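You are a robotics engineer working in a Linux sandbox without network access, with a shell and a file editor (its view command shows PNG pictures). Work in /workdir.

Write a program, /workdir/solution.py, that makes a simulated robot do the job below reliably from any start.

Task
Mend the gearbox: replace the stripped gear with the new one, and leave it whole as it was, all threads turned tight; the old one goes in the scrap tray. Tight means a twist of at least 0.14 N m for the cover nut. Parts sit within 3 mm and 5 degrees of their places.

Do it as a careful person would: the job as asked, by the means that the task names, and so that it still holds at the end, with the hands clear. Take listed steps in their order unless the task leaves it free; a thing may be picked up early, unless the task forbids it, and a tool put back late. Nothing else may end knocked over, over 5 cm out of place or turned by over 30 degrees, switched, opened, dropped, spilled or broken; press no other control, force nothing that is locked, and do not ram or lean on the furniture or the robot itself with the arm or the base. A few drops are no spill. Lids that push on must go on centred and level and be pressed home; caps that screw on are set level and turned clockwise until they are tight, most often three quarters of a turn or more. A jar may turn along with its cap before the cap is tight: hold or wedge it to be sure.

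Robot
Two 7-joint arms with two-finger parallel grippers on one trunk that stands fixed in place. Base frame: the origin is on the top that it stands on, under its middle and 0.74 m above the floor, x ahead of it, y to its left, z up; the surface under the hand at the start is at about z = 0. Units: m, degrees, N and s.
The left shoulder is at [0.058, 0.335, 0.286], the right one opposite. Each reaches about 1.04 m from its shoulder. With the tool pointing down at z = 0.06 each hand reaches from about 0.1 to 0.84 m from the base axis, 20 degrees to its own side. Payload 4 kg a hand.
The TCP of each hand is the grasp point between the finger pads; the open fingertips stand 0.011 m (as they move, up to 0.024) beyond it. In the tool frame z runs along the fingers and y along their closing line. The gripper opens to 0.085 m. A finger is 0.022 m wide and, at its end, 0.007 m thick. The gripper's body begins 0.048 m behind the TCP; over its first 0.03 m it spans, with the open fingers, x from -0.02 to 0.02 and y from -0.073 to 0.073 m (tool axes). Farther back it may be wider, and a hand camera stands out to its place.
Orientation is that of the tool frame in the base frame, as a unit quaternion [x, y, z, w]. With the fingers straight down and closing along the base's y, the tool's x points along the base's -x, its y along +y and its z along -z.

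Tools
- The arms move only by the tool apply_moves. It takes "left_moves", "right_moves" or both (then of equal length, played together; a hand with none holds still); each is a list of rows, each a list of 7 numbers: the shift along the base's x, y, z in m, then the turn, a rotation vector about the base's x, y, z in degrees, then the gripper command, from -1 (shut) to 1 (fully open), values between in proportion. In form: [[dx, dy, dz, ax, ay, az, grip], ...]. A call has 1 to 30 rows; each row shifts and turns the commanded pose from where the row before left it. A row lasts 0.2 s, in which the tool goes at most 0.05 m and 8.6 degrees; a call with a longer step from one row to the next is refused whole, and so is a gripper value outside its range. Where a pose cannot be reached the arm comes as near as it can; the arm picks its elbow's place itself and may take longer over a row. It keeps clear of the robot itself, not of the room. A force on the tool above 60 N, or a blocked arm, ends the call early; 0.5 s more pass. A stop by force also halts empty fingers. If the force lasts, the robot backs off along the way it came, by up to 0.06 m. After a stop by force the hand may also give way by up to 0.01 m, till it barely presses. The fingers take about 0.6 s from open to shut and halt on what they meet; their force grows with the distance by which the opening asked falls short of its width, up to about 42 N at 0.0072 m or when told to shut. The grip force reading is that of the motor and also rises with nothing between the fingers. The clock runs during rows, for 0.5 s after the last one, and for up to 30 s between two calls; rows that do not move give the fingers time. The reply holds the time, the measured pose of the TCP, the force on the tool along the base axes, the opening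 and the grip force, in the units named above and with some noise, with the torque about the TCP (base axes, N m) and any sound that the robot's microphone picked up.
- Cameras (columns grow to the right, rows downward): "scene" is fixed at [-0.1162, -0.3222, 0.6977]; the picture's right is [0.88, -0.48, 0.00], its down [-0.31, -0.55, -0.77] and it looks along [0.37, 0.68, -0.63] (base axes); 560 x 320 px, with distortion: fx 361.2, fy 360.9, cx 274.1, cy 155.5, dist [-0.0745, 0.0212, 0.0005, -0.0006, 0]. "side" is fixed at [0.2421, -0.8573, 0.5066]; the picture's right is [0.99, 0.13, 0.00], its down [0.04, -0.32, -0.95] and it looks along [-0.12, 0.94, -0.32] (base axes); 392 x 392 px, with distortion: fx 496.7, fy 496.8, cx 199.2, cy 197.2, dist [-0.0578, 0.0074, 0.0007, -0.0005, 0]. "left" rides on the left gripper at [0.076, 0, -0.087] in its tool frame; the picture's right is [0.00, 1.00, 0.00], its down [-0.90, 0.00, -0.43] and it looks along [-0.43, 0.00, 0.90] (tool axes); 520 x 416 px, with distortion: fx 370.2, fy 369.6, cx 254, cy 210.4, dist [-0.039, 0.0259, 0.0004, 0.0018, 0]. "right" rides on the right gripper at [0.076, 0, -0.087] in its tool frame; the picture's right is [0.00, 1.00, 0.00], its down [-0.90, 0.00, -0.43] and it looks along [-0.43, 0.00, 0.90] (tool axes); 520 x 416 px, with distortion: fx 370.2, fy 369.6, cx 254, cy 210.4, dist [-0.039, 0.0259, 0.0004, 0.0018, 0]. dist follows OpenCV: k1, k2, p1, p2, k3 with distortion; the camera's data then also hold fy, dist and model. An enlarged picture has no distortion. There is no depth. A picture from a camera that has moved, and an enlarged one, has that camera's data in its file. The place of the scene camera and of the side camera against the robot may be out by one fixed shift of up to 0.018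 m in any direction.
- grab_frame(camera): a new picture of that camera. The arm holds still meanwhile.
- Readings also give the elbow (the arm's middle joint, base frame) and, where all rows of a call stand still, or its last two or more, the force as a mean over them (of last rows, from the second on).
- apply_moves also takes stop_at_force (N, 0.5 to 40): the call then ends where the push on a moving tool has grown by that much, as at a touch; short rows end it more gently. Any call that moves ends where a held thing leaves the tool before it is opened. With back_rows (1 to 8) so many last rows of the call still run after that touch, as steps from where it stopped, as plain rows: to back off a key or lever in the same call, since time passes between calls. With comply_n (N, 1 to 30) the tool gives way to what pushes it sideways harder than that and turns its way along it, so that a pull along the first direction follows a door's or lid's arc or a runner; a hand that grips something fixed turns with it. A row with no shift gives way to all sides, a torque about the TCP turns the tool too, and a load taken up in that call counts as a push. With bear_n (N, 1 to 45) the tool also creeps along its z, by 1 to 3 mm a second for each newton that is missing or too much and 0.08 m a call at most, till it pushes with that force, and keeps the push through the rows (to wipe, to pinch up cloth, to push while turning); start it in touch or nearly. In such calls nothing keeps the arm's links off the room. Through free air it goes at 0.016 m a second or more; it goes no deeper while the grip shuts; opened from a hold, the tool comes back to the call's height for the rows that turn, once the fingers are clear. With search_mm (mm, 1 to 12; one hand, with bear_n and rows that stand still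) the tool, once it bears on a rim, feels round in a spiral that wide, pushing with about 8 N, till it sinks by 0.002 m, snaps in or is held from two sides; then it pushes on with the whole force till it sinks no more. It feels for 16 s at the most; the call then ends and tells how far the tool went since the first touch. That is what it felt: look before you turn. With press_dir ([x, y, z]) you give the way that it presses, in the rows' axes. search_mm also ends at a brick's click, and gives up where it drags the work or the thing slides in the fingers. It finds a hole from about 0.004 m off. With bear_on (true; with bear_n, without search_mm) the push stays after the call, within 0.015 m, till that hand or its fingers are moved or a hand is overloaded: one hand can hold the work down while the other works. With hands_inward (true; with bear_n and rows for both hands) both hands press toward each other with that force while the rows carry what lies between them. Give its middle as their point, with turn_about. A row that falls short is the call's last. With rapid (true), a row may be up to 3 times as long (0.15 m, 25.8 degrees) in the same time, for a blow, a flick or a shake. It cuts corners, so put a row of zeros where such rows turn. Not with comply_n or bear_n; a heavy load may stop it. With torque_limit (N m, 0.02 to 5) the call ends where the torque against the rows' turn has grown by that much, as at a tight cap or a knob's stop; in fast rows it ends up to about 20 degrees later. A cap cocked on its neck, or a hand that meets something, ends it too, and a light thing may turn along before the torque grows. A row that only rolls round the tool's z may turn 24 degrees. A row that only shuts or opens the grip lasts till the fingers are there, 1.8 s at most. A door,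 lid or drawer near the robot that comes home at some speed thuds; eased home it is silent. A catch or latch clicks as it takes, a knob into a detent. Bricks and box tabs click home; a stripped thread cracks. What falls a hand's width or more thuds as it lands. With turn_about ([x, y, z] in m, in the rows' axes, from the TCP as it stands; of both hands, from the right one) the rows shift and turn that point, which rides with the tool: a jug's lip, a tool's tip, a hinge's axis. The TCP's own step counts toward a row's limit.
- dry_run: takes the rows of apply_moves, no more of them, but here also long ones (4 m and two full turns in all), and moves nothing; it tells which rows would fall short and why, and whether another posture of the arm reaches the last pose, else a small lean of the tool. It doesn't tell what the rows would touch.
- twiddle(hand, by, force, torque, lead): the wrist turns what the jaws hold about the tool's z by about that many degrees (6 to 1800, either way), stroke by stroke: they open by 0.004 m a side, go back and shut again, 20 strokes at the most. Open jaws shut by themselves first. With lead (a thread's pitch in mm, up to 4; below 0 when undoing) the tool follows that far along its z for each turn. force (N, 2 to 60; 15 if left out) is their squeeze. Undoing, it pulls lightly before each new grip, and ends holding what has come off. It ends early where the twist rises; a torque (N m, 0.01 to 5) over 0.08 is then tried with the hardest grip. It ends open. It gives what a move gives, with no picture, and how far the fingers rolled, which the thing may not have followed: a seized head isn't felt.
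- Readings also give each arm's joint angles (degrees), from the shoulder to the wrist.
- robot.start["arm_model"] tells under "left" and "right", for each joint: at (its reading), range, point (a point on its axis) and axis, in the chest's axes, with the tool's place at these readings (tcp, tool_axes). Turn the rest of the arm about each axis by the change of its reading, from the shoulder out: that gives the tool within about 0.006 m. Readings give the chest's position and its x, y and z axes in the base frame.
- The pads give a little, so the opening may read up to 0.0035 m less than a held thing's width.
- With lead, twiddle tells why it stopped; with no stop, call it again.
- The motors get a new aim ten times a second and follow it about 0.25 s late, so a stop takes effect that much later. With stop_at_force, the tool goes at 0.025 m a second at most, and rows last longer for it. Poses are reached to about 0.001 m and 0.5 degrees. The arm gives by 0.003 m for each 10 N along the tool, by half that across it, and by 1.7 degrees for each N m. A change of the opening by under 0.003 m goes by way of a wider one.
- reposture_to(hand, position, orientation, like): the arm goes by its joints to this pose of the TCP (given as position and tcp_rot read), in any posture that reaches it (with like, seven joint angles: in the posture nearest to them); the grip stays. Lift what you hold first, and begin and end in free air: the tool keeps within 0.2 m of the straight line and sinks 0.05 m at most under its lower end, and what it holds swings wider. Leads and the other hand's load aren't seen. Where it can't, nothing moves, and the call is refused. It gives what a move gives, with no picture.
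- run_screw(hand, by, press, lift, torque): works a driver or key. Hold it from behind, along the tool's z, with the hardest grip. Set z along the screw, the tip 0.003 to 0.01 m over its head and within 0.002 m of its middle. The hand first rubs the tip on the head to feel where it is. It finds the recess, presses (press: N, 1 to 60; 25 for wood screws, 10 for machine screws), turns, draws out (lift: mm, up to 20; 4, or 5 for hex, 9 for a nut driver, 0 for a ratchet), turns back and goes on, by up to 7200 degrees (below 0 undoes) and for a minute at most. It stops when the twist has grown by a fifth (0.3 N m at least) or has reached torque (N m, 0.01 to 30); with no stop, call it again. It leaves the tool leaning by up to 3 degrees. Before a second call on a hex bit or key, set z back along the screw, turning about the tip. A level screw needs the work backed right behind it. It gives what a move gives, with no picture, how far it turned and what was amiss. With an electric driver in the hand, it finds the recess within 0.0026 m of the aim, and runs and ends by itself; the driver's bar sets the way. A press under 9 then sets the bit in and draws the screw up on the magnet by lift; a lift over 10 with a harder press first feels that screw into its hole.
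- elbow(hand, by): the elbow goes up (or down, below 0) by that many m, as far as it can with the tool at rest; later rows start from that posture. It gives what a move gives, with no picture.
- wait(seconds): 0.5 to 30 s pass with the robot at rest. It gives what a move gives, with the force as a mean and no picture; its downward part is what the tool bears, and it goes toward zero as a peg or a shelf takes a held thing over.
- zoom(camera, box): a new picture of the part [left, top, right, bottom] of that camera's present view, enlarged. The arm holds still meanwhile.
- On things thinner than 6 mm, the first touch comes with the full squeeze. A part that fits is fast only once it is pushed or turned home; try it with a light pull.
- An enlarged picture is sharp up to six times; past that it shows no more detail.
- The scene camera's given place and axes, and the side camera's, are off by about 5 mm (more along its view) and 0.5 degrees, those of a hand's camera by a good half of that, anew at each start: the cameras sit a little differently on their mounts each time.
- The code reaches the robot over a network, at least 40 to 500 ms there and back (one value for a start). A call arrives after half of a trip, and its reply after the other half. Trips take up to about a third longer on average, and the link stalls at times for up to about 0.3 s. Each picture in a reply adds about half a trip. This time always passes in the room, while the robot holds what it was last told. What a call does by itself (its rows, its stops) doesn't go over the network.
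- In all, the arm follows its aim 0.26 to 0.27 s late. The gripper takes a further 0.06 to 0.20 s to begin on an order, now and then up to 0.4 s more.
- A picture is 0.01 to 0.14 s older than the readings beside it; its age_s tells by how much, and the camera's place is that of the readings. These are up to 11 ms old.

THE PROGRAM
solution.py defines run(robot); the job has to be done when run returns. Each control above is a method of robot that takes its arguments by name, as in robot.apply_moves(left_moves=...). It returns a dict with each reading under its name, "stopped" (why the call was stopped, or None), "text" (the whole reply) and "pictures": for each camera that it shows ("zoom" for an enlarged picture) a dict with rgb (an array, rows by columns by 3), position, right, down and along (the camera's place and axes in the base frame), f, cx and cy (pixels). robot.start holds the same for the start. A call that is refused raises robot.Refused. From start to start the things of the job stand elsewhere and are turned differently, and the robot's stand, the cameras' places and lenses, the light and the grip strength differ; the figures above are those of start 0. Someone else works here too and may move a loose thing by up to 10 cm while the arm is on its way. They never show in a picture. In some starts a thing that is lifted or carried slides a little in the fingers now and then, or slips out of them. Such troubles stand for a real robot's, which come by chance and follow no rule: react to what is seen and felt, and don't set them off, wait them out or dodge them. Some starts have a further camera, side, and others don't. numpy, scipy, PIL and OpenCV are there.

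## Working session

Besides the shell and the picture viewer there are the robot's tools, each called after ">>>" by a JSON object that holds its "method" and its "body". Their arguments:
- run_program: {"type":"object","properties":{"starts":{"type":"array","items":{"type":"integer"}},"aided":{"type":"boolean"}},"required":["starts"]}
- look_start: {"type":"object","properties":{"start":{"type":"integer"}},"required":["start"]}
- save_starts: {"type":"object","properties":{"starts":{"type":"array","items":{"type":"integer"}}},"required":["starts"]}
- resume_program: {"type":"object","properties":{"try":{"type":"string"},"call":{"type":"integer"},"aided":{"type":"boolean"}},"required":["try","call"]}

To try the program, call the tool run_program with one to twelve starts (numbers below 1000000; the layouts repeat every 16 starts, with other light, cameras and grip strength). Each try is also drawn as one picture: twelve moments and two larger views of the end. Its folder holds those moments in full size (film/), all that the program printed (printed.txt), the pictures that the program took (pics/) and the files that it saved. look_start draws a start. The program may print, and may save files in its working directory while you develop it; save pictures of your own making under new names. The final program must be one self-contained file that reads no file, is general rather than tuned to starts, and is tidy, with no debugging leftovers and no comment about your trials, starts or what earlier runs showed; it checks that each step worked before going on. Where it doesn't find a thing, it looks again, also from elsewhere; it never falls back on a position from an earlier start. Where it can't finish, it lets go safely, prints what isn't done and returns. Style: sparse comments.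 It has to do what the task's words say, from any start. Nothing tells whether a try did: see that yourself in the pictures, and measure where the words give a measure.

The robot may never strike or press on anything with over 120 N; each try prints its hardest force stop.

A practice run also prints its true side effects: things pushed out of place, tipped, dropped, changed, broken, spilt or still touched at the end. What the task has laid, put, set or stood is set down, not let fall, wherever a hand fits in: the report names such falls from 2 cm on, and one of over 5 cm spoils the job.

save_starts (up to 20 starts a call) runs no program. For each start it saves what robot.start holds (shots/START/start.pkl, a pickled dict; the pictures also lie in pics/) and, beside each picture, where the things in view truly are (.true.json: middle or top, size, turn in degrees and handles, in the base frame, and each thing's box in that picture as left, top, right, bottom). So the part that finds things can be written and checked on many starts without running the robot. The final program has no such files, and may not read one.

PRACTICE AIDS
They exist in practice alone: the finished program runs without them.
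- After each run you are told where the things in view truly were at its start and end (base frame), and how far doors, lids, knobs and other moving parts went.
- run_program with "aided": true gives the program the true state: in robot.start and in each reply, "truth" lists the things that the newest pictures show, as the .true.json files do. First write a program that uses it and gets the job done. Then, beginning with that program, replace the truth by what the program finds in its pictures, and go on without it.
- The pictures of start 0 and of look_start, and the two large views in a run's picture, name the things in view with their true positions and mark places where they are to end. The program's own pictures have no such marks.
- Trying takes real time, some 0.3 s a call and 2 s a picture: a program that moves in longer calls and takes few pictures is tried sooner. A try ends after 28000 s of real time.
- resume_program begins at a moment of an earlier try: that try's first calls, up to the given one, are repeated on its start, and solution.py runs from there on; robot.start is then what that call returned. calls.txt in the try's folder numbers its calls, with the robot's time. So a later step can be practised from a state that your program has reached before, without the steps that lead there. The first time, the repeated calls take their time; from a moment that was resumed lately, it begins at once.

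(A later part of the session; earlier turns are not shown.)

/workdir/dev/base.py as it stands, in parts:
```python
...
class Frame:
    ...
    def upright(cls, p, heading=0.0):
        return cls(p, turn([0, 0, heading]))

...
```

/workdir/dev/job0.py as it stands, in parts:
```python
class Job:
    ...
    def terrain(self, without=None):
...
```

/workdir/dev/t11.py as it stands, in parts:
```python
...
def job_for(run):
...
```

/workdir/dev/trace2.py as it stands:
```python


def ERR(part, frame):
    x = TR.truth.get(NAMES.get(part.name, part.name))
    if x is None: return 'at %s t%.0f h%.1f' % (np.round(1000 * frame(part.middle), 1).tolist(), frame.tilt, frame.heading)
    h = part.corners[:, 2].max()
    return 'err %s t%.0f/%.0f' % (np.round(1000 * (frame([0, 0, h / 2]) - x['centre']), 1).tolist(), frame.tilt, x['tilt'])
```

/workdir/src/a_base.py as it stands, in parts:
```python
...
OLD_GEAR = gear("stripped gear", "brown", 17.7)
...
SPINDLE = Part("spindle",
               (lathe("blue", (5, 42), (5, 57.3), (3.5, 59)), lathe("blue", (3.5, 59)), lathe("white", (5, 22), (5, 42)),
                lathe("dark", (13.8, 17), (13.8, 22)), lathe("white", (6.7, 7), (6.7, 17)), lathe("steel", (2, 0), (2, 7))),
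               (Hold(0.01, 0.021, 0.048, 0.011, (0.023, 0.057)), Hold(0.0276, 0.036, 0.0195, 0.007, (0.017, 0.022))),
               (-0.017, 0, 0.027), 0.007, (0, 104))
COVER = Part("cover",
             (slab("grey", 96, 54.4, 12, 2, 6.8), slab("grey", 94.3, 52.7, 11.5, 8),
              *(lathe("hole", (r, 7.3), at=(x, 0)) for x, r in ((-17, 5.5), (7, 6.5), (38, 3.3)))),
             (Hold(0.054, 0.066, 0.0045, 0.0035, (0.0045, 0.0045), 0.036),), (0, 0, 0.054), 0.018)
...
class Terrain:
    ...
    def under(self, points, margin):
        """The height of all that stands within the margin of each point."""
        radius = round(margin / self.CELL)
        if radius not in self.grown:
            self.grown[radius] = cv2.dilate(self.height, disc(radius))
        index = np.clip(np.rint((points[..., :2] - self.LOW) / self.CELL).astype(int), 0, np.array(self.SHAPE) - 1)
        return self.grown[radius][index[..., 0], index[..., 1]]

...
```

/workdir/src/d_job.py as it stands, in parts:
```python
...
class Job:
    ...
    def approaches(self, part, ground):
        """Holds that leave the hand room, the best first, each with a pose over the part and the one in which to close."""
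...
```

```bash
cd /workdir; ls runs | tail -30; ls -la runs/054_start66 runs/054_start69 runs/054_start72 runs/053_start9* | head -80; cat dev/ed.py dev/lg.sh
```

```text
051_start83
051_start85
051_start88
051_start93
051_start94
051_start95
052_start64
052_start66
052_start69
052_start72
052_start74
052_start79
053_start100
053_start101
053_start102
053_start103
053_start104
053_start106
053_start110
053_start94
053_start96
053_start97
053_start98
053_start99
054_start64
054_start66
054_start69
054_start72
054_start74
054_start75
runs/053_start94:
total 13916
drwxr-xr-x   2 agent agent     4096 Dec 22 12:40 .
drwxr-xr-x 183 agent agent     4096 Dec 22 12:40 ..
-rw-r--r--   1 agent agent     8400 Jan  1  1970 calls.txt
-rw-r--r--   1 agent agent  1519098 Jan  1  1970 film.png
-rw-r--r--   1 agent agent   230312 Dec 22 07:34 joints.txt
-rw-r--r--   1 agent agent    46044 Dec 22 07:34 log.txt
-rw-r--r--   1 agent agent 12321872 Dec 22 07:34 pics.pkl
-rw-r--r--   1 agent agent       57 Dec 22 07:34 printed.txt
-rw-r--r--   1 agent agent    96032 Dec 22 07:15 solution.py

runs/053_start96:
total 13940
drwxr-xr-x   2 agent agent     4096 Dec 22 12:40 .
drwxr-xr-x 183 agent agent     4096 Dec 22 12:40 ..
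-rw-r--r--   1 agent agent     8532 Jan  1  1970 calls.txt
-rw-r--r--   1 agent agent  1546464 Jan  1  1970 film.png
-rw-r--r--   1 agent agent   238323 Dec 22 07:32 joints.txt
-rw-r--r--   1 agent agent    47497 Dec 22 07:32 log.txt
-rw-r--r--   1 agent agent 12311928 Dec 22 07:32 pics.pkl
-rw-r--r--   1 agent agent       96 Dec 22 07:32 printed.txt
-rw-r--r--   1 agent agent    96032 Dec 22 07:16 solution.py

runs/053_start97:
total 13120
drwxr-xr-x   2 agent agent     4096 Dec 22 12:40 .
drwxr-xr-x 183 agent agent     4096 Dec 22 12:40 ..
-rw-r--r--   1 agent agent     8591 Jan  1  1970 calls.txt
-rw-r--r--   1 agent agent  1465593 Jan  1  1970 film.png
-rw-r--r--   1 agent agent   243627 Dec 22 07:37 joints.txt
-rw-r--r--   1 agent agent    46377 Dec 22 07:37 log.txt
-rw-r--r--   1 agent agent 11548595 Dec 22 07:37 pics.pkl
-rw-r--r--   1 agent agent       57 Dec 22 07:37 printed.txt
-rw-r--r--   1 agent agent    96032 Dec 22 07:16 solution.py

runs/053_start98:
total 18900
drwxr-xr-x   2 agent agent     4096 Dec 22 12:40 .
drwxr-xr-x 183 agent agent     4096 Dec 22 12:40 ..
-rw-r--r--   1 agent agent    10341 Jan  1  1970 calls.txt
-rw-r--r--   1 agent agent  1467429 Jan  1  1970 film.png
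-rw-r--r--   1 agent agent   264060 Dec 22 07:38 joints.txt
-rw-r--r--   1 agent agent    54235 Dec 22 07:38 log.txt
-rw-r--r--   1 agent agent 17436300 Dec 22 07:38 pics.pkl
-rw-r--r--   1 agent agent      159 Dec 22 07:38 printed.txt
-rw-r--r--   1 agent agent    96032 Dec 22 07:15 solution.py

runs/053_start99:
total 13040
drwxr-xr-x   2 agent agent     4096 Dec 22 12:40 .
drwxr-xr-x 183 agent agent     4096 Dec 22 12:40 ..
-rw-r--r--   1 agent agent     8284 Jan  1  1970 calls.txt
-rw-r--r--   1 agent agent  1485768 Jan  1  1970 film.png
-rw-r--r--   1 agent agent   235630 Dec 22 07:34 joints.txt
-rw-r--r--   1 agent agent    44729 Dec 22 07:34 log.txt
-rw-r--r--   1 agent agent 11458599 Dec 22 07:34 pics.pkl
-rw-r--r--   1 agent agent       57 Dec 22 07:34 printed.txt
-rw-r--r--   1 agent agent    96032 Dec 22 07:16 solution.py

runs/054_start66:
total 15004
drwxr-xr-x   2 agent agent     4096 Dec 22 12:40 .
drwxr-xr-x 183 agent agent     4096 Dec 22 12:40 ..
-rw-r--r--   1 agent agent     9495 Jan  1  1970 calls.txt
-rw-r--r--   1 agent agent  1393531 Jan  1  1970 film.png
-rw-r--r--   1 agent agent   158636 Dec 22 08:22 joints.txt
-rw-r--r--   1 agent agent    37940 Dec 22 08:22 log.txt
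-rw-r--r--   1 agent agent 13637185 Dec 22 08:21 pics.pkl
-rw-r--r--   1 agent agent      259 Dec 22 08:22 printed.txt
-rw-r--r--   1 agent agent    98948 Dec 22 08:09 solution.py

runs/054_start69:
total 18132
drwxr-xr-x   2 agent agent     4096 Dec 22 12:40 .
drwxr-xr-x 183 agent agent     4096 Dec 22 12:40 ..
-rw-r--r--   1 agent agent     7753 Jan  1  1970 calls.txt
-rw-r--r--   1 agent agent  1577626 Jan  1  1970 film.png
-rw-r--r--   1 agent agent   176199 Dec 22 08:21 joints.txt
-rw-r--r--   1 agent agent    38001 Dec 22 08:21 log.txt
def sub(p, a, b, n=1):
    p='/workdir/src/'+p+'.py'; s=open(p).read()
    assert s.count(a)>=1, ('missing', a[:80])
    assert n==0 or s.count(a)==n, ('count', s.count(a), a[:80])
    open(p,'w').write(s.replace(a,b))
def func(p, name, new):
    """replace a method (4-space indented def) by new text"""
    import re
    p='/workdir/src/'+p+'.py'; s=open(p).read()
    m=list(re.finditer(r'^    def %s\(.*?\n(?=\n+(    def |    @|    # |def |class |# )|\Z)'%name, s, re.S|re.M))
    assert len(m)==1, (name, len(m))
    open(p,'w').write(s[:m[0].start()]+new.strip('\n')+'\n'+s[m[0].end():])
#!/bin/bash
# lg.sh run from to : compact log
awk -v a=$2 -v b=$3 '{ if ($1+0>0) n=$1+0; if (n>=a && n<=b) print }' /workdir/runs/$1/log.txt | sed -E 's/right hand out of reach, approached as far as the arm can/OOR/; s/stopped in row ([0-9]+) \(right hand\): /S\1 /; s/the force on the tool changed by as much as was asked/force/; s/; the commanded pose.*//; s/right hand would fall short: row [0-9, ]+//; s/stops so far: [0-9]+//; s/the arm would meet //; s/; (no clear|another) posture.*//; s/ \(1 is at the shoulder\)//' | awk '{ if ($2=="dry") { d++; if (d<=2) print } else { if (d>2) print "  ..." d " dry"; d=0; print } }' | cut -c1-${4:-190}
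```

```bash
cd /workdir; grep "^#" runs/054_start72/log.txt | tail -60 | cut -c1-200
```

```text
# calibrated 5 0.6355 [0.1596, 0.1893, -0.0] 89.9821 [-0.002, 0.0008, 0.006, 0.0067, 0.0008, -0.0006]
# chart scrap tray [('0.46 0.59', 'err [-0.5, -1.0, -0.5] t0/0'), ('0.46 0.59', 'err [-0.5, -1.0, -0.5] t0/0')]
# chart new gear [('0.35 0.64', 'err [-0.9, -0.9, 0.0] t0/0'), ('0.14 0.46', 'err [61.3, -152.7, 0.0] t0/0')]
# == unscrew
# span -285 -90
# turned 2307.0375
# == set down nut
# held nut 0.82 err [0.4, 0.3, -0.6] t1/1 change [-0.1, -0.1, 0.0]
# short 0.1106
# look nut 0.84 err [-0.0, -0.1, 0.0] t0/0
# == pick cover
# look cover 0.59 err [-0.4, 0.4, -0.0] t0/0
# held cover 0.58 err [-0.1, 0.0, 0.0] t1/0 change [0.4, -0.1, 0.0]
# DROP [-73  -5   4] y-88 t0
# TROUBLE the cover is dropped
# == find cover
# lying 0.63 err [0.2, 0.6, 0.0] t0/0
# watch 0.72 err [-0.2, 0.1, 0.0] t0/0
# velocity [0.0003, 0.0073, 0.0] 0.69 0.69
# inspect cover 0.72 err [-0.1, -0.3, 0.0] t0/0 
# == pick cover
# TROUBLE the cover had to be drawn into the open
# == find cover
# lying 0.63 err [-0.5, -0.6, 0.0] t0/0
# watch 0.70 err [-0.5, -0.3, 0.0] t0/0
# velocity [0.0048, 0.0062, 0.0] 0.66 0.67
# inspect cover 0.71 err [-0.2, -0.0, 0.0] t0/0 
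# == pick cover
# look cover 0.70 err [-0.3, -0.2, -0.0] t0/0
# held cover 0.69 err [-0.2, -0.3, 0.0] t0/0 change [0.1, 0.1, 0.0]
# DROP [63 33  4] y-96 t0
# TROUBLE the cover is dropped
# == find cover
# lying 0.61 err [-0.6, -0.1, 0.0] t1/0
# watch 0.73 err [-0.0, 0.1, 0.0] t0/0
# velocity [-0.0, -0.0003, 0.0] 0.70 0.70
# inspect cover 0.73 err [-0.1, -0.4, 0.0] t0/0 
# == pick cover
# TROUBLE the cover had to be drawn into the open
# == find cover
# lying 0.63 err [-0.5, -0.3, 0.0] t0/0
# watch 0.72 err [-0.3, -0.4, 0.0] t0/0
# velocity [-0.0022, 0.0006, -0.0] 0.69 0.69
# inspect cover 0.71 err [-0.4, -0.5, 0.0] t1/0 
# == pick cover
# TROUBLE the cover had to be drawn into the open
# == find cover
# lying 0.63 err [0.3, 0.1, 0.0] t0/0
# watch 0.72 err [0.3, 0.1, 0.0] t0/0
# velocity [0.0009, -0.0001, -0.0] 0.69 0.69
# inspect cover 0.73 err [0.3, -0.0, 0.0] t1/0 
# == pick cover
# TROUBLE the cover had to be drawn into the open
# == find cover
# lying 0.63 err [0.1, 0.4, 0.0] t0/0
# watch 0.73 err [0.3, 0.2, 0.0] t0/0
# velocity [0.0012, 0.0009, -0.0] 0.69 0.70
# inspect cover 0.73 err [0.2, -0.1, 0.0] t0/0 
# == pick cover
# TROUBLE the cover had to be drawn into the open
```

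```bash
cd /workdir; grep -n "bear=4" runs/054_start72/log.txt | cut -c1-260; grep -B3 -A2 "bear=4" runs/054_start72/log.txt | cut -c1-230 | tail -40; cat dev/t31.py; cat dev/t11.py
```

```text
183:162 app29 t361.9 [50.4 198.6 33.6] y-120.3 l15.0 F[1.5, -0.8, 5.6] M[-0.04, 0.01, 0.03] w0.2 g16 bear=4,comp=8,pres=[0, 0, -1] E[3, -5, 59] cover[53, 204, 4] y-88 t0 
291:253 app29 t521.5 [236.7 215.2 31.7] y-270.0 l-0.1 F[-1.8, 1.1, 5.3] M[-0.02, 0.03, -0.02] w0.0 g16 bear=4,comp=8,pres=[0, 0, -1] E[8, 1, 53] cover[237, 216, 4] y-96 t0 
327:282 app29 t587.4 [237.6 174.2 31.7] y-270.0 l0.1 F[-0.1, 1.0, 3.4] M[0.04, 0.0, 0.0] w0.0 g20 bear=4,comp=8,pres=[0, 0, -1] E[8, 0, 55] cover[237, 176, 4] y-96 t0 forme[37, -192, 20] y-92 t0 
363:311 app29 t651.9 [237.1 161.6 31.8] y-269.8 l0.0 F[-0.1, 1.2, 3.4] M[0.0, 0.0, -0.01] w0.1 g21 bear=4,comp=8,pres=[0, 0, -1] E[7, -1, 55] cover[238, 161, 4] y-96 t0 
399:340 app29 t719.9 [237.3 175.2 31.8] y-270.0 l0.2 F[-0.1, -1.9, 5.4] M[-0.04, 0.02, 0.07] w0.0 g16 bear=4,comp=8,pres=[0, 0, -1] E[7, 0, 54] cover[238, 176, 4] y-96 t0 
159 app6 t349.9 [83.6 178.5 81.7] y-119.7 l14.9 F[0.1, -0.1, 0.8] M[0.01, -0.02, 0.02] w0.2 g21  E[7, -9, 63] 
160 app5 t352.0 [83.8 178.3 57.3] y-120.1 l14.9 F[-0.5, 0.3, 0.2] M[0.01, -0.02, 0.01] w0.2 g21 stop=4 E[6, -7, 62] 
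161 app11 t355.0 [84.2 177.8 33.9] y-120.1 l14.8 F[1.6, -0.8, 1.1] M[0.01, -0.02, 0.01] w0.2 g21 stop=2 E[5, -5, 60] stopped in row 10 (right hand): the force on the tool changed by as much as was asked; the commanded pose now lie
162 app29 t361.9 [50.4 198.6 33.6] y-120.3 l15.0 F[1.5, -0.8, 5.6] M[-0.04, 0.01, 0.03] w0.2 g16 bear=4,comp=8,pres=[0, 0, -1] E[3, -5, 59] cover[53, 204, 4] y-88 t0 
163 app3 t363.6 [49.0 197.5 61.8] y-120.3 l14.9 F[0.6, 0.3, 0.2] M[0.0, -0.03, -0.02] w0.2 g21  E[4, -6, 61] 
# TROUBLE the cover had to be drawn into the open
--
250 app14 t509.5 [222.5 222.5 79.5] y-270.2 l0.2 F[0.2, -0.1, -0.3] M[-0.02, -0.01, -0.01] w0.0 g21  E[6, 0, 55] forme[125, -192, 20] y-90 t0 
251 app5 t511.5 [223.0 221.5 55.9] y-270.2 l0.2 F[0.3, -0.7, -0.1] M[0.01, 0.0, -0.03] w0.0 g21 stop=4 E[7, 1, 53] 
252 app11 t514.6 [223.3 220.7 31.8] y-270.2 l0.2 F[-0.4, 0.9, 0.6] M[0.01, 0.01, 0.03] w0.0 g16 stop=2 E[7, 2, 53] stopped in row 10 (right hand): the force on the tool changed by as much as was asked; the commanded pose now lies 
253 app29 t521.5 [236.7 215.2 31.7] y-270.0 l-0.1 F[-1.8, 1.1, 5.3] M[-0.02, 0.03, -0.02] w0.0 g16 bear=4,comp=8,pres=[0, 0, -1] E[8, 1, 53] cover[237, 216, 4] y-96 t0 
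254 app3 t523.1 [237.6 214.1 59.1] y-270.2 l0.1 F[0.2, -1.0, -0.6] M[-0.01, -0.06, 0.02] w0.0 g21  E[7, 0, 54] 
# TROUBLE the cover had to be drawn into the open
--
279 app14 t575.4 [235.9 215.7 78.8] y-270.2 l-0.2 F[-1.1, 0.2, 0.5] M[0.0, 0.02, -0.02] w0.0 g20  E[7, 0, 55] forme[125, -192, 20] y-90 t0 
280 app5 t577.5 [237.5 214.9 56.5] y-270.0 l0.0 F[0.0, -0.8, 0.1] M[0.0, -0.03, -0.01] w0.0 g20 stop=4 E[7, 1, 54] 
281 app11 t580.5 [237.0 215.2 31.8] y-270.0 l0.1 F[-0.2, -0.1, 0.7] M[0.01, 0.02, 0.0] w0.0 g20 stop=2 E[7, 2, 52] stopped in row 10 (right hand): the force on the tool changed by as much as was asked; the commanded pose now lies 
282 app29 t587.4 [237.6 174.2 31.7] y-270.0 l0.1 F[-0.1, 1.0, 3.4] M[0.04, 0.0, 0.0] w0.0 g20 bear=4,comp=8,pres=[0, 0, -1] E[8, 0, 55] cover[237, 176, 4] y-96 t0 forme[37, -192, 20] y-92 t0 
283 app3 t589.0 [237.3 172.8 60.0] y-270.0 l0.2 F[0.4, -0.8, 0.6] M[0.03, 0.0, 0.01] w0.0 g20  E[8, -1, 56] cover[237, 175, 4] y-96 t0 
# TROUBLE the cover had to be drawn into the open
--
308 app14 t639.7 [236.8 174.6 79.2] y-269.9 l-0.2 F[0.8, -0.5, -0.7] M[-0.01, 0.02, 0.02] w0.1 g21  E[7, -2, 57] 
309 app5 t641.9 [236.9 175.1 57.0] y-269.8 l0.1 F[0.2, 0.4, 0.9] M[0.0, 0.02, 0.02] w0.1 g21 stop=4 E[7, -1, 56] 
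310 app11 t645.0 [236.8 175.5 31.8] y-269.8 l0.2 F[0.3, -0.5, 1.3] M[0.02, 0.0, -0.02] w0.1 g21 stop=2 E[7, 0, 55] stopped in row 11 (right hand): the force on the tool changed by as much as was asked; the commanded pose now lies 
311 app29 t651.9 [237.1 161.6 31.8] y-269.8 l0.0 F[-0.1, 1.2, 3.4] M[0.0, 0.0, -0.01] w0.1 g21 bear=4,comp=8,pres=[0, 0, -1] E[7, -1, 55] cover[238, 161, 4] y-96 t0 
312 app3 t653.5 [237.0 159.7 59.4] y-269.8 l0.1 F[-0.1, 0.3, -0.2] M[0.0, -0.01, 0.03] w0.1 g21  E[7, -2, 57] cover[237, 160, 4] y-96 t0 
# TROUBLE the cover had to be drawn into the open
--
337 app14 t707.9 [237.5 160.3 79.1] y-270.0 l-0.1 F[-0.4, -0.5, -0.7] M[-0.01, 0.04, 0.02] w0.0 g20  E[6, -3, 58] 
338 app5 t709.9 [237.4 159.7 56.0] y-269.8 l0.3 F[-0.4, -0.6, 0.0] M[-0.01, 0.01, 0.02] w0.0 g20 stop=4 E[7, -2, 57] 
339 app11 t713.0 [236.6 159.5 32.0] y-270.0 l0.3 F[0.9, 0.2, 1.1] M[0.01, 0.01, -0.02] w0.0 g20 stop=2 E[7, -1, 55] stopped in row 10 (right hand): the force on the tool changed by as much as was asked; the commanded pose now lies
340 app29 t719.9 [237.3 175.2 31.8] y-270.0 l0.2 F[-0.1, -1.9, 5.4] M[-0.04, 0.02, 0.07] w0.0 g16 bear=4,comp=8,pres=[0, 0, -1] E[7, 0, 54] cover[238, 176, 4] y-96 t0 
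341 app3 t721.5 [237.3 175.4 59.2] y-269.8 l0.2 F[-0.7, -0.3, -0.2] M[-0.02, -0.03, 0.01] w0.0 g20  E[7, -1, 56] 
# TROUBLE the cover had to be drawn into the open
exec(open('/workdir/dev/t11.py').read().split("if __name__")[0])
import sys,time
rng=np.random.default_rng(3); res=[]; slow=0
which=sys.argv[1]
for run in sorted(glob.glob('/workdir/runs/053_start*'))[:int(sys.argv[2])]:
    job,tr=job_for(run)
    job.places.update({p:job.box*Frame(p.seat) for p in (OLD_GEAR,SPINDLE)})
    def go(goal,then=(),ground=None):
        for pose in (goal,*then):
            h=Frame.of_hand(pose)
            if not job.arm.may_reach(pose,hand_points(0.05)) or min(np.linalg.norm(h([0,0,-z])[:2]-job.arm.left_base) for z in (0.1,0.2,0.3))<0.115: return False
        return True
    job.go=go; job.arm.grip=lambda w: None; job.arm.shift=lambda *a,**k: True; job.arm.play=lambda *a,**k: True
    k=0; line=""; cache={}
    while k<8:
        xy=job.box.p[:2]+rng.uniform(-0.13,0.13,2)
        if which=='cover': part=COVER; f=Frame.upright([*xy,0],rng.choice([90,-90])+rng.normal(0,35))
        else:
            part={'gear':NEW_GEAR,'nut':NUT,'spindle':SPINDLE}[which]; f=rest_frame(part,xy,rng.choice(part.rests),rng.uniform(0,360))
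        job.places.pop(part,None)
        T=cache.setdefault(0,cache.get(0) or job.terrain())
        g=T.gap(np.vstack([f(part.corners),f(part.points)])*[1,1,0],0.002)
        if g<0 or (part is not COVER and T.gap(f(part.corners)*[1,1,0],0.012)==0): continue
        k+=1; job.places[part]=f; job.missing=[]; out='X'
        for n in range(4):
            t=time.time()
            try: job.approach(part); out=str(n); break
            except NoWay: out='N%d'%n; break
            except Trouble: pass
            finally: slow=max(slow,time.time()-t)
        res.append(out); line+=out+(' ' if out[0] in '0123' else '(%d,%d,%d) '%(*(1000*xy),f.heading))
    print(run[-3:],line,flush=True)
print({k:res.count(k) for k in sorted(set(res))},'slowest %.1f s'%slow)
exec(open('/workdir/dev/off2.py').read())
import os
def job_for(run):
    pics=load(run); s=sight_for(pics,run); n=int(run.split('start')[1])%16
    class R: start=pickle.load(open('/workdir/shots/%d/start.pkl'%n,'rb'))
    job=Job(R); job.sight=s
    first=[]
    for p in pics:
        if p['tag']!='tour': break
        first.append(p)
    tr=dict(pics[len(first)+2]['truth'])
    job.bare=s.bare_bench(s.views([shot(p) for p in first]))
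    c=tr['cover']; job.box=Frame.upright([c['centre'][0],c['centre'][1],0],90)
    job.bare|=Terrain.inside(job.box,np.add(BASE_SIZE,0.008))
    t=tr['tray']; job.register(TRAY,Frame.upright([*t['centre'][:2],0],t['yaw']))
    g=tr['new gear']; job.register(NEW_GEAR,Frame([*g['centre'][:2],0]))
    job.arm.reply=dict(R.start); job.arm.reply['right_tcp_rot']=Rotation.from_matrix(attitude(-240)).as_quat(); job.arm.reply['right_joint angles']=[0]*6+[-140]
    job.arm.reply['right_position']=[0.19,0.12,0.14]
    return job,tr
def rest_frame(part,xy,tilt,az):
    R=turn([0,0,az])@turn([0,tilt,0]); a=R@part.shape[0].corners.mean(0)
    return Frame([xy[0]-a[0],xy[1]-a[1],-(part.corners@R[2]).min()],R)
if __name__=='__main__':
    rng=np.random.default_rng(1); res={112:[]}
    for run in sorted(glob.glob('/workdir/runs/032_start*')):
        job,tr=job_for(run); home=job.places.pop(NEW_GEAR).p; 
        job.bare|=Terrain.within(home,0.03)
        if home[1]>0.36: job.bare|=(Terrain.XY[...,1]>tr['gearbox leaflet']['centre'][1]+0.215)&(Terrain.XY[...,1]<0.6)&(Terrain.XY[...,0]>0.12)
        job.go=lambda *a,**k: True; job.arm.grip=lambda w: None
        for tilt in res:
            k=0
            while k<12:
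                a=rng.uniform(0,2*np.pi); xy=home[:2]+rng.uniform(0.03,0.1)*np.array([np.cos(a),np.sin(a)])
                f=rest_frame(NEW_GEAR,xy,tilt,rng.uniform(0,360)); job.places.pop(NEW_GEAR,None)
                if job.terrain().gap(f(NEW_GEAR.corners)*[1,1,0],0.002)<0: continue
                k+=1; job.places[NEW_GEAR]=f
                try: pose=job.approach(NEW_GEAR)[1]; res[tilt].append(1)
                except NoWay: res[tilt].append(0); print(run[-2:],tilt,np.round(xy,3),round(bearing(f.R[1,2],f.R[0,2])),end=' | ')
    print(); print({k:np.mean(v) for k,v in res.items()})
```

View /workdir/runs/054_start72/film.png

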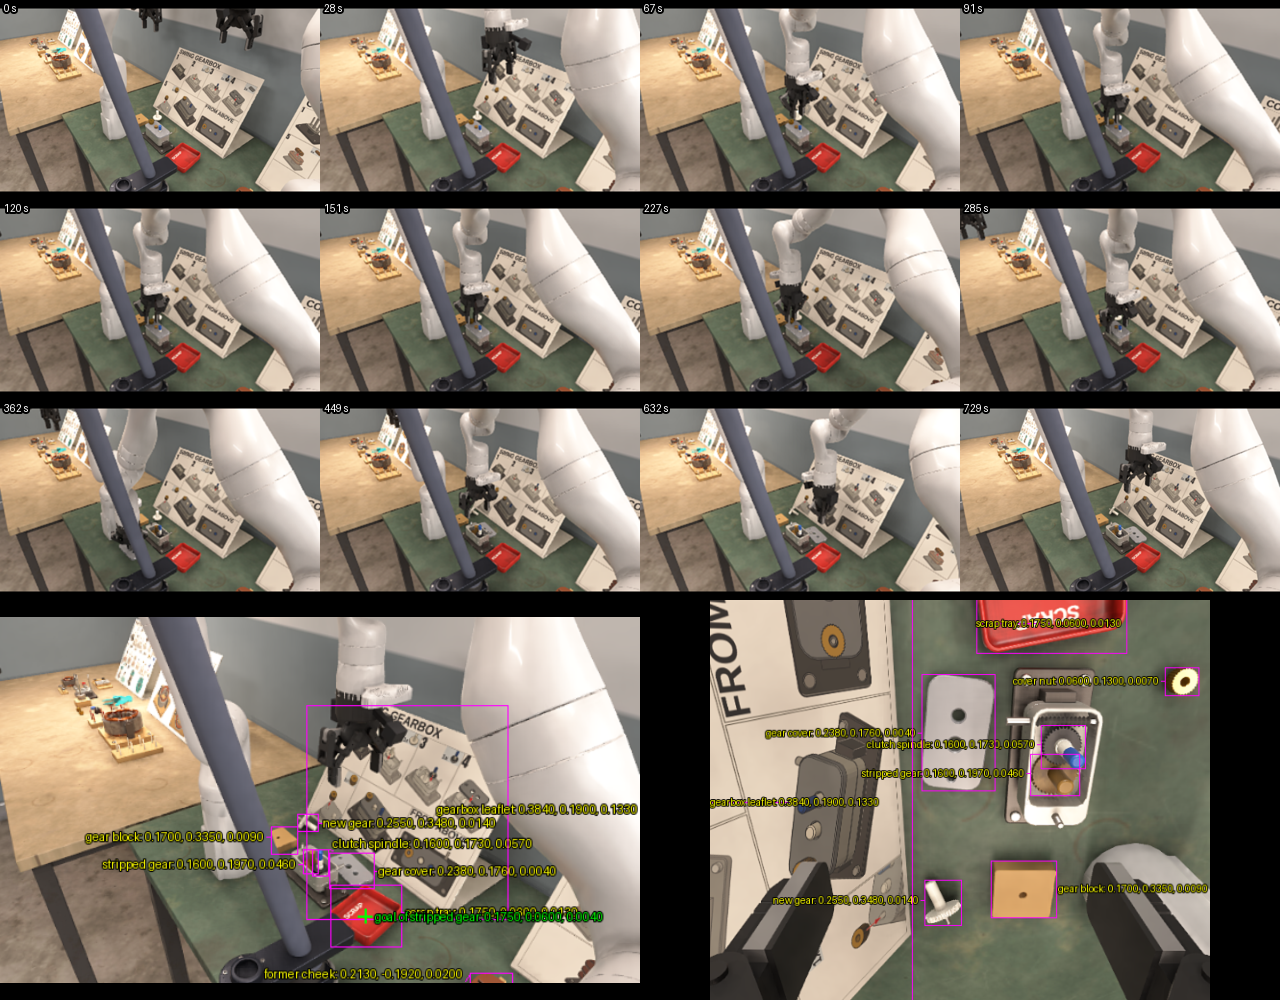

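```bash
cd /workdir; cat dev/off2.py; cat > dev/t33.py <<'E'
exec(open('/workdir/dev/t11.py').read().split("if __name__")[0])
import sys
job,tr=job_for('/workdir/runs/054_start72')
print(tr['gearbox leaflet'])
job.places.update({p:job.box*Frame(p.seat) for p in (OLD_GEAR,SPINDLE)})
T=job.terrain()
for y in (0.14,0.176,0.21,0.25):
    print(y,[(int(x*1000),int(1000*T.under(np.array([x,y,0]),0))) for x in np.arange(0.18,0.34,0.008)])
for x in (0.223,0.226,0.23,0.234,0.238):
  for y in (0.16,0.176,0.2,0.22,0.24,0.26):
    job.places[COVER]=Frame.upright([x,y,0],-96)
    print(x,y,len(list(job.approaches(COVER,job.terrain()))),end=' | ')
  print()
img=np.uint8(np.clip(T.height*3000,0,255))
cv2.imwrite('/workdir/tmp/a.png',cv2.resize(img,None,fx=2,fy=2,interpolation=cv2.INTER_NEAREST))
E
python3 dev/t33.py
```

```text
import pickle, sys, glob, time
import numpy as np, cv2
src=''.join(open('/workdir/src/%s.py'%n).read() for n in ('a_base','b_view','c_sight','d_job'))+open('/workdir/dev/trace2.py').read()
class _T: truth={}; tag=''
TR=_T(); NAMES = {'cover nut': 'nut', 'gear cover': 'cover', 'clutch spindle': 'spindle', 'scrap tray': 'tray'}
def note(*a): print('#',*[np.round(x,4).tolist() if isinstance(x,(np.ndarray,float)) else x for x in a])
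exec(compile(src,'src','exec'))
def load(run):
    out=[]
    with open(run+'/pics.pkl','rb') as f:
        while True:
            try: p=pickle.load(f)
            except EOFError: break
            p['rgb']=cv2.imdecode(p.pop('png'),1); p.setdefault('time',0); out.append(p)
    return out
def shot(p):
    hand=Frame(p['tcp'],Rotation.from_quat(p['quat']).as_matrix())
    return p,hand,[hand(x) for x in finger_pieces(p['w'])]
def sight_for(pics,run=None):
    s=Sight.__new__(Sight); s.mount=np.zeros(6); s.shift=np.zeros(3); s.bench=None
    first=[]
    for p in pics:
        if p['tag']!='tour': break
        first.append(p)
    s.views([shot(p) for p in first])
    if run:
        for l in open(run+'/log.txt'):
            if l.startswith('# calibrated'): s.mount[:]=eval(l[l.rindex('['):])
    return s
{'name': 'gearbox leaflet', 'centre': [0.384, 0.19, 0.133], 'size': [0.42, 0.193, 0.265], 'yaw': -90.0, 'tilt': 0, 'foot_top_z': [0.0, 0.265]}
0.14 [(180, 7), (188, 7), (196, 0), (204, 0), (212, 0), (220, 0), (228, 0), (236, 0), (244, 0), (252, 0), (260, 0), (268, 0), (276, 0), (284, 0), (292, 28), (300, 44), (308, 60), (316, 76), (324, 92), (332, 108), (340, 124)]
0.176 [(180, 42), (188, 7), (196, 0), (204, 0), (212, 0), (220, 0), (228, 0), (236, 0), (244, 0), (252, 0), (260, 0), (268, 0), (276, 0), (284, 0), (292, 28), (300, 44), (308, 60), (316, 76), (324, 92), (332, 108), (340, 124)]
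0.21 [(180, 42), (188, 7), (196, 0), (204, 0), (212, 0), (220, 0), (228, 0), (236, 0), (244, 0), (252, 0), (260, 0), (268, 0), (276, 0), (284, 0), (292, 28), (300, 44), (308, 60), (316, 76), (324, 92), (332, 108), (340, 124)]
0.25 [(180, 12), (188, 12), (196, 0), (204, 0), (212, 0), (220, 0), (228, 0), (236, 0), (244, 0), (252, 0), (260, 0), (268, 0), (276, 0), (284, 0), (292, 28), (300, 44), (308, 60), (316, 76), (324, 92), (332, 108), (340, 124)]
0.223 0.16 0 | 0.223 0.176 0 | 0.223 0.2 0 | 0.223 0.22 0 | 0.223 0.24 2 | 0.223 0.26 0 | 
0.226 0.16 0 | 0.226 0.176 0 | 0.226 0.2 0 | 0.226 0.22 0 | 0.226 0.24 2 | 0.226 0.26 2 | 
0.23 0.16 0 | 0.23 0.176 0 | 0.23 0.2 0 | 0.23 0.22 0 | 0.23 0.24 2 | 0.23 0.26 2 | 
0.234 0.16 0 | 0.234 0.176 0 | 0.234 0.2 0 | 0.234 0.22 0 | 0.234 0.24 0 | 0.234 0.26 0 | 
0.238 0.16 0 | 0.238 0.176 0 | 0.238 0.2 0 | 0.238 0.22 0 | 0.238 0.24 0 | 0.238 0.26 0 | 
```

```bash
cd /workdir; grep "^#" runs/054_start69/log.txt | tail -42 | cut -c1-200; cat runs/054_start*/printed.txt; cat dev/pv.py
```

```text
# TROUBLE the cover is dropped
# == find cover
# lying 0.42 err [-4.8, 5.9, -17.0] t0/15
# watch 0.31 err [1.4, 14.9, -17.0] t0/15
# inspect cover 0.70 err [-0.3, -0.1, 1.7] t16/15 
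# == pick cover
# look cover 0.71 err [-0.1, -0.2, 1.5] t16/15
# held cover 0.68 err [-0.2, -1.1, 1.5] t17/15 change [0.1, 0.3, 0.0]
# DROP [78 42  8] y-164 t5
# TROUBLE the cover is dropped
# == find cover
# lying 0.54 err [0.8, -2.0, -4.0] t0/5
# watch 0.60 err [-0.8, -0.8, -4.0] t1/5
# velocity [-0.0039, 0.0083, 0.0] 0.49 0.49
# inspect cover 0.64 err [-0.6, -0.2, -4.0] t2/5 
# == pick cover
# look cover 0.41 err [0.8, 0.2, -4.0] t0/5
# TROUBLE the cover is not where it was
# == find cover
# lying 0.50 err [0.3, -0.0, -4.0] t0/5
# watch 0.58 err [0.3, -0.2, -4.0] t1/5
# velocity [0.0098, 0.0117, -0.0] 0.51 0.52
# inspect cover 0.64 err [-0.8, -0.2, -4.0] t2/5 
# == pick cover
# look cover 0.41 err [1.1, -0.1, -4.0] t0/5
# TROUBLE the cover is not where it was
# == find cover
# lying 0.50 err [0.2, -0.6, -4.0] t0/5
# watch 0.58 err [0.2, 0.2, -4.0] t1/5
# velocity [0.0042, 0.0073, 0.0] 0.51 0.51
# inspect cover 0.65 err [-0.8, -0.3, -4.0] t2/5 
# == pick cover
# look cover 0.41 err [1.2, 0.1, -4.0] t0/5
# TROUBLE the cover is not where it was
# == find cover
# lying 0.51 err [0.3, 0.1, -4.0] t0/5
# watch 0.58 err [0.2, -0.1, -4.0] t1/5
# velocity [-0.0295, -0.0087, 0.0] 0.52 0.51
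# inspect cover 0.64 err [-0.6, -0.2, -4.0] t2/5 
# == pick cover
# look cover 0.41 err [1.3, 0.1, -4.0] t0/5
# TROUBLE the cover is not where it was
[-62  54  31] y-22 t35 FAILED ['STUCK']
The gearbox is mended.
sim 575 s, real 798 s, 346 calls
[ -83 -138    4] y33 t180 ok 276 s []
[-44  76  11] y-135 t166 FAILED ['cover had to be drawn into the open', 'hand was stopped on its way', 'hand was stopped on its way', 'hand was stopped on its way']
The gearbox is mended.
sim 587 s, real 764 s, 453 calls
[-83 -60  21] y-118 t15 ok 325 s []
[78 42  8] y-164 t5 FAILED ['cover is not where it was', 'cover is not where it was', 'cover is not where it was', 'cover is not where it was']
The gearbox is mended.
sim 539 s, real 706 s, 359 calls
[-73  -5   4] y-88 t0 ok 378 s ['cover had to be drawn into the open']
[63 33  4] y-96 t0 FAILED ['cover had to be drawn into the open', 'cover had to be drawn into the open', 'cover had to be drawn into the open', 'cover had to be drawn into the open']
The gearbox is mended.
sim 728 s, real 929 s, 344 calls
[61 49 32] y177 t35 FAILED ['cover had to be drawn into the open', 'cover had to be drawn into the open', 'cover is out of reach']
The gearbox is mended.
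sim 1080 s, real 1475 s, 697 calls
[-114   11    4] y-39 t180 ok 247 s []
[-90  36   4] y-101 t180 ok 57 s []
[-80  51   4] y-75 t180 ok 114 s ['cover had to be drawn into the open']
[-125    2    4] y-90 t0 ok 53 s []
[-57   0   9] y-103 t8 ok 159 s ['cover had to be drawn into the open', 'cover had to be drawn into the open']
The gearbox is mended.
sim 697 s, real 980 s, 529 calls
import sys, pickle, glob, cv2, numpy as np
def load(run):
    out=[]
    with open(f'/workdir/runs/{run}/pics.pkl','rb') as f:
        while True:
            try: p=pickle.load(f)
            except Exception: break
            out.append(p)
    return out
def rgb(p): return cv2.imdecode(p['png'],cv2.IMREAD_COLOR)
def sheet(ims, cols, w, path='/workdir/tmp/a.png', labels=None):
    h=int(w*0.8); rows=(len(ims)+cols-1)//cols
    S=np.zeros((rows*h,cols*w,3),np.uint8)
    for i,im in enumerate(ims):
        if im.ndim==2: im=np.dstack([im]*3)
        s=min(w/im.shape[1],h/im.shape[0]); im=cv2.resize(im,None,fx=s,fy=s,interpolation=cv2.INTER_AREA)[:h,:w]
        im=np.ascontiguousarray(im)
        if labels: cv2.putText(im,str(labels[i]),(3,13),0,0.42,(255,255,0),1)
        S[i//cols*h:i//cols*h+im.shape[0], i%cols*w:i%cols*w+im.shape[1]]=im
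    cv2.imwrite(path,S[...,::-1])
if __name__=='__main__':
    cols,w=int(sys.argv[1]),int(sys.argv[2]); ims=[];lab=[]
    for d in sorted(glob.glob('/workdir/runs/'+sys.argv[3])):
        run=d.split('/')[-1]
        for p in load(run):
            if len(sys.argv)==4 or any(a==str(p['n']) or (not a.isdigit() and p['tag'].startswith(a)) for a in sys.argv[4:]):
                ims.append(rgb(p)); lab.append(f"{run[4:].replace('start','s')} {p['n']} {p['tag']}")
    sheet(ims,cols,w,labels=lab); print(len(ims))
```

```bash
cd /workdir; grep -h "^# look cover" runs/04[3-9]*/log.txt runs/05*/log.txt | awk '$4<0.5' | sort -k4 -n | cut -c1-80 | awk 'NR%1==0' | head -70; grep -h "^# look cover" runs/04[3-9]*/log.txt runs/05*/log.txt | wc -l; cat dev/t27.py; python3 dev/t27.py | tail -30
```

```text
# look cover 0.09 err [5.7, 72.1, -0.0] t0/0
# look cover 0.35 err [-16.5, 49.4, 0.0] t0/0
# look cover 0.41 err [0.8, 0.2, -4.0] t0/5
# look cover 0.41 err [1.1, -0.1, -4.0] t0/5
# look cover 0.41 err [1.2, 0.1, -4.0] t0/5
# look cover 0.41 err [1.3, 0.1, -4.0] t0/5
348
import glob,re,numpy as np
for f in sorted(glob.glob('runs/0[2345]*_start*/log.txt')):
    L=open(f).read().split('\n'); step=''
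    for i,line in enumerate(L):
        if line.startswith('# =='): step=line[5:]
        m=re.match(r'# TROUBLE the (cover|spindle|nut|new gear|stripped gear) has slipped',line)
        if not m or any('DROP' in x for x in L[i-3:i]): continue
        key={'cover':'cover','spindle':'spind','nut':'nut','new gear':'new g','stripped gear':'strip'}[m.group(1)]
        last=None; pics=0
        for j,x in enumerate(L):
            if j>i and ' pic ' in x:
                pics+=1
                if pics>3: break
            k=re.search(key+r'\[(-?\d+), (-?\d+), (-?\d+)\] y(-?\d+) t(\d+)',x)
            if k: last=[int(v) for v in k.groups()]
        print(f[5:-8], m.group(1), '|', step, last, 'OK' if 'mended' in open(f[:-7]+'printed.txt').read() else 'FAIL')
031_start5 nut | set down nut [160, 277, 70, -98, 0] OK
032_start20 cover | set down cover [221, -37, 4, -35, 0] OK
032_start20 cover | pick cover [221, -36, 4, -34, 0] OK
032_start24 spindle | put in cover [1, 239, 31, -94, 0] OK
032_start25 cover | seat cover [-2, 159, 4, -91, 0] OK
035_start30 spindle | set down spindle [210, 226, 11, 115, 104] FAIL
035_start31 cover | seat cover [213, -6, 17, -111, 30] FAIL
035_start41 cover | set down cover [227, -24, 4, -80, 0] FAIL
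040_start46 cover | set down cover [229, 151, 4, -82, 0] FAIL
046_start68 cover | set down cover [226, 33, 4, -96, 0] OK
046_start73 cover | set down cover [192, 91, 11, -69, 8] OK
047_start78 nut | set down nut [113, 127, 10, 122, 90] FAIL
047_start84 nut | set down nut [199, 86, 10, 70, 90] OK
047_start86 nut | seat nut [187, 66, 7, -7, 180] FAIL
051_start79 cover | seat cover [168, 191, 78, -91, 56] FAIL
```

```bash
cd /workdir; grep -n "pic look cover\|DROP" runs/054_start75/log.txt | cut -c1-100; python3 dev/pv.py 3 520 '054_start75' 'look cover'
```

```text
126:115 pic look cover
140:# DROP [-114   11    4] y-39 t180
195:174 pic look cover
209:# DROP [-90  36   4] y-101 t180
275:244 pic look cover
291:# DROP [-80  51   4] y-75 t180
403:355 pic look cover
417:# DROP [-125    2    4] y-90 t0
454:396 pic look cover
468:# DROP [-57   0   9] y-103 t8
589:507 pic look cover
614:527 pic look cover
7
```

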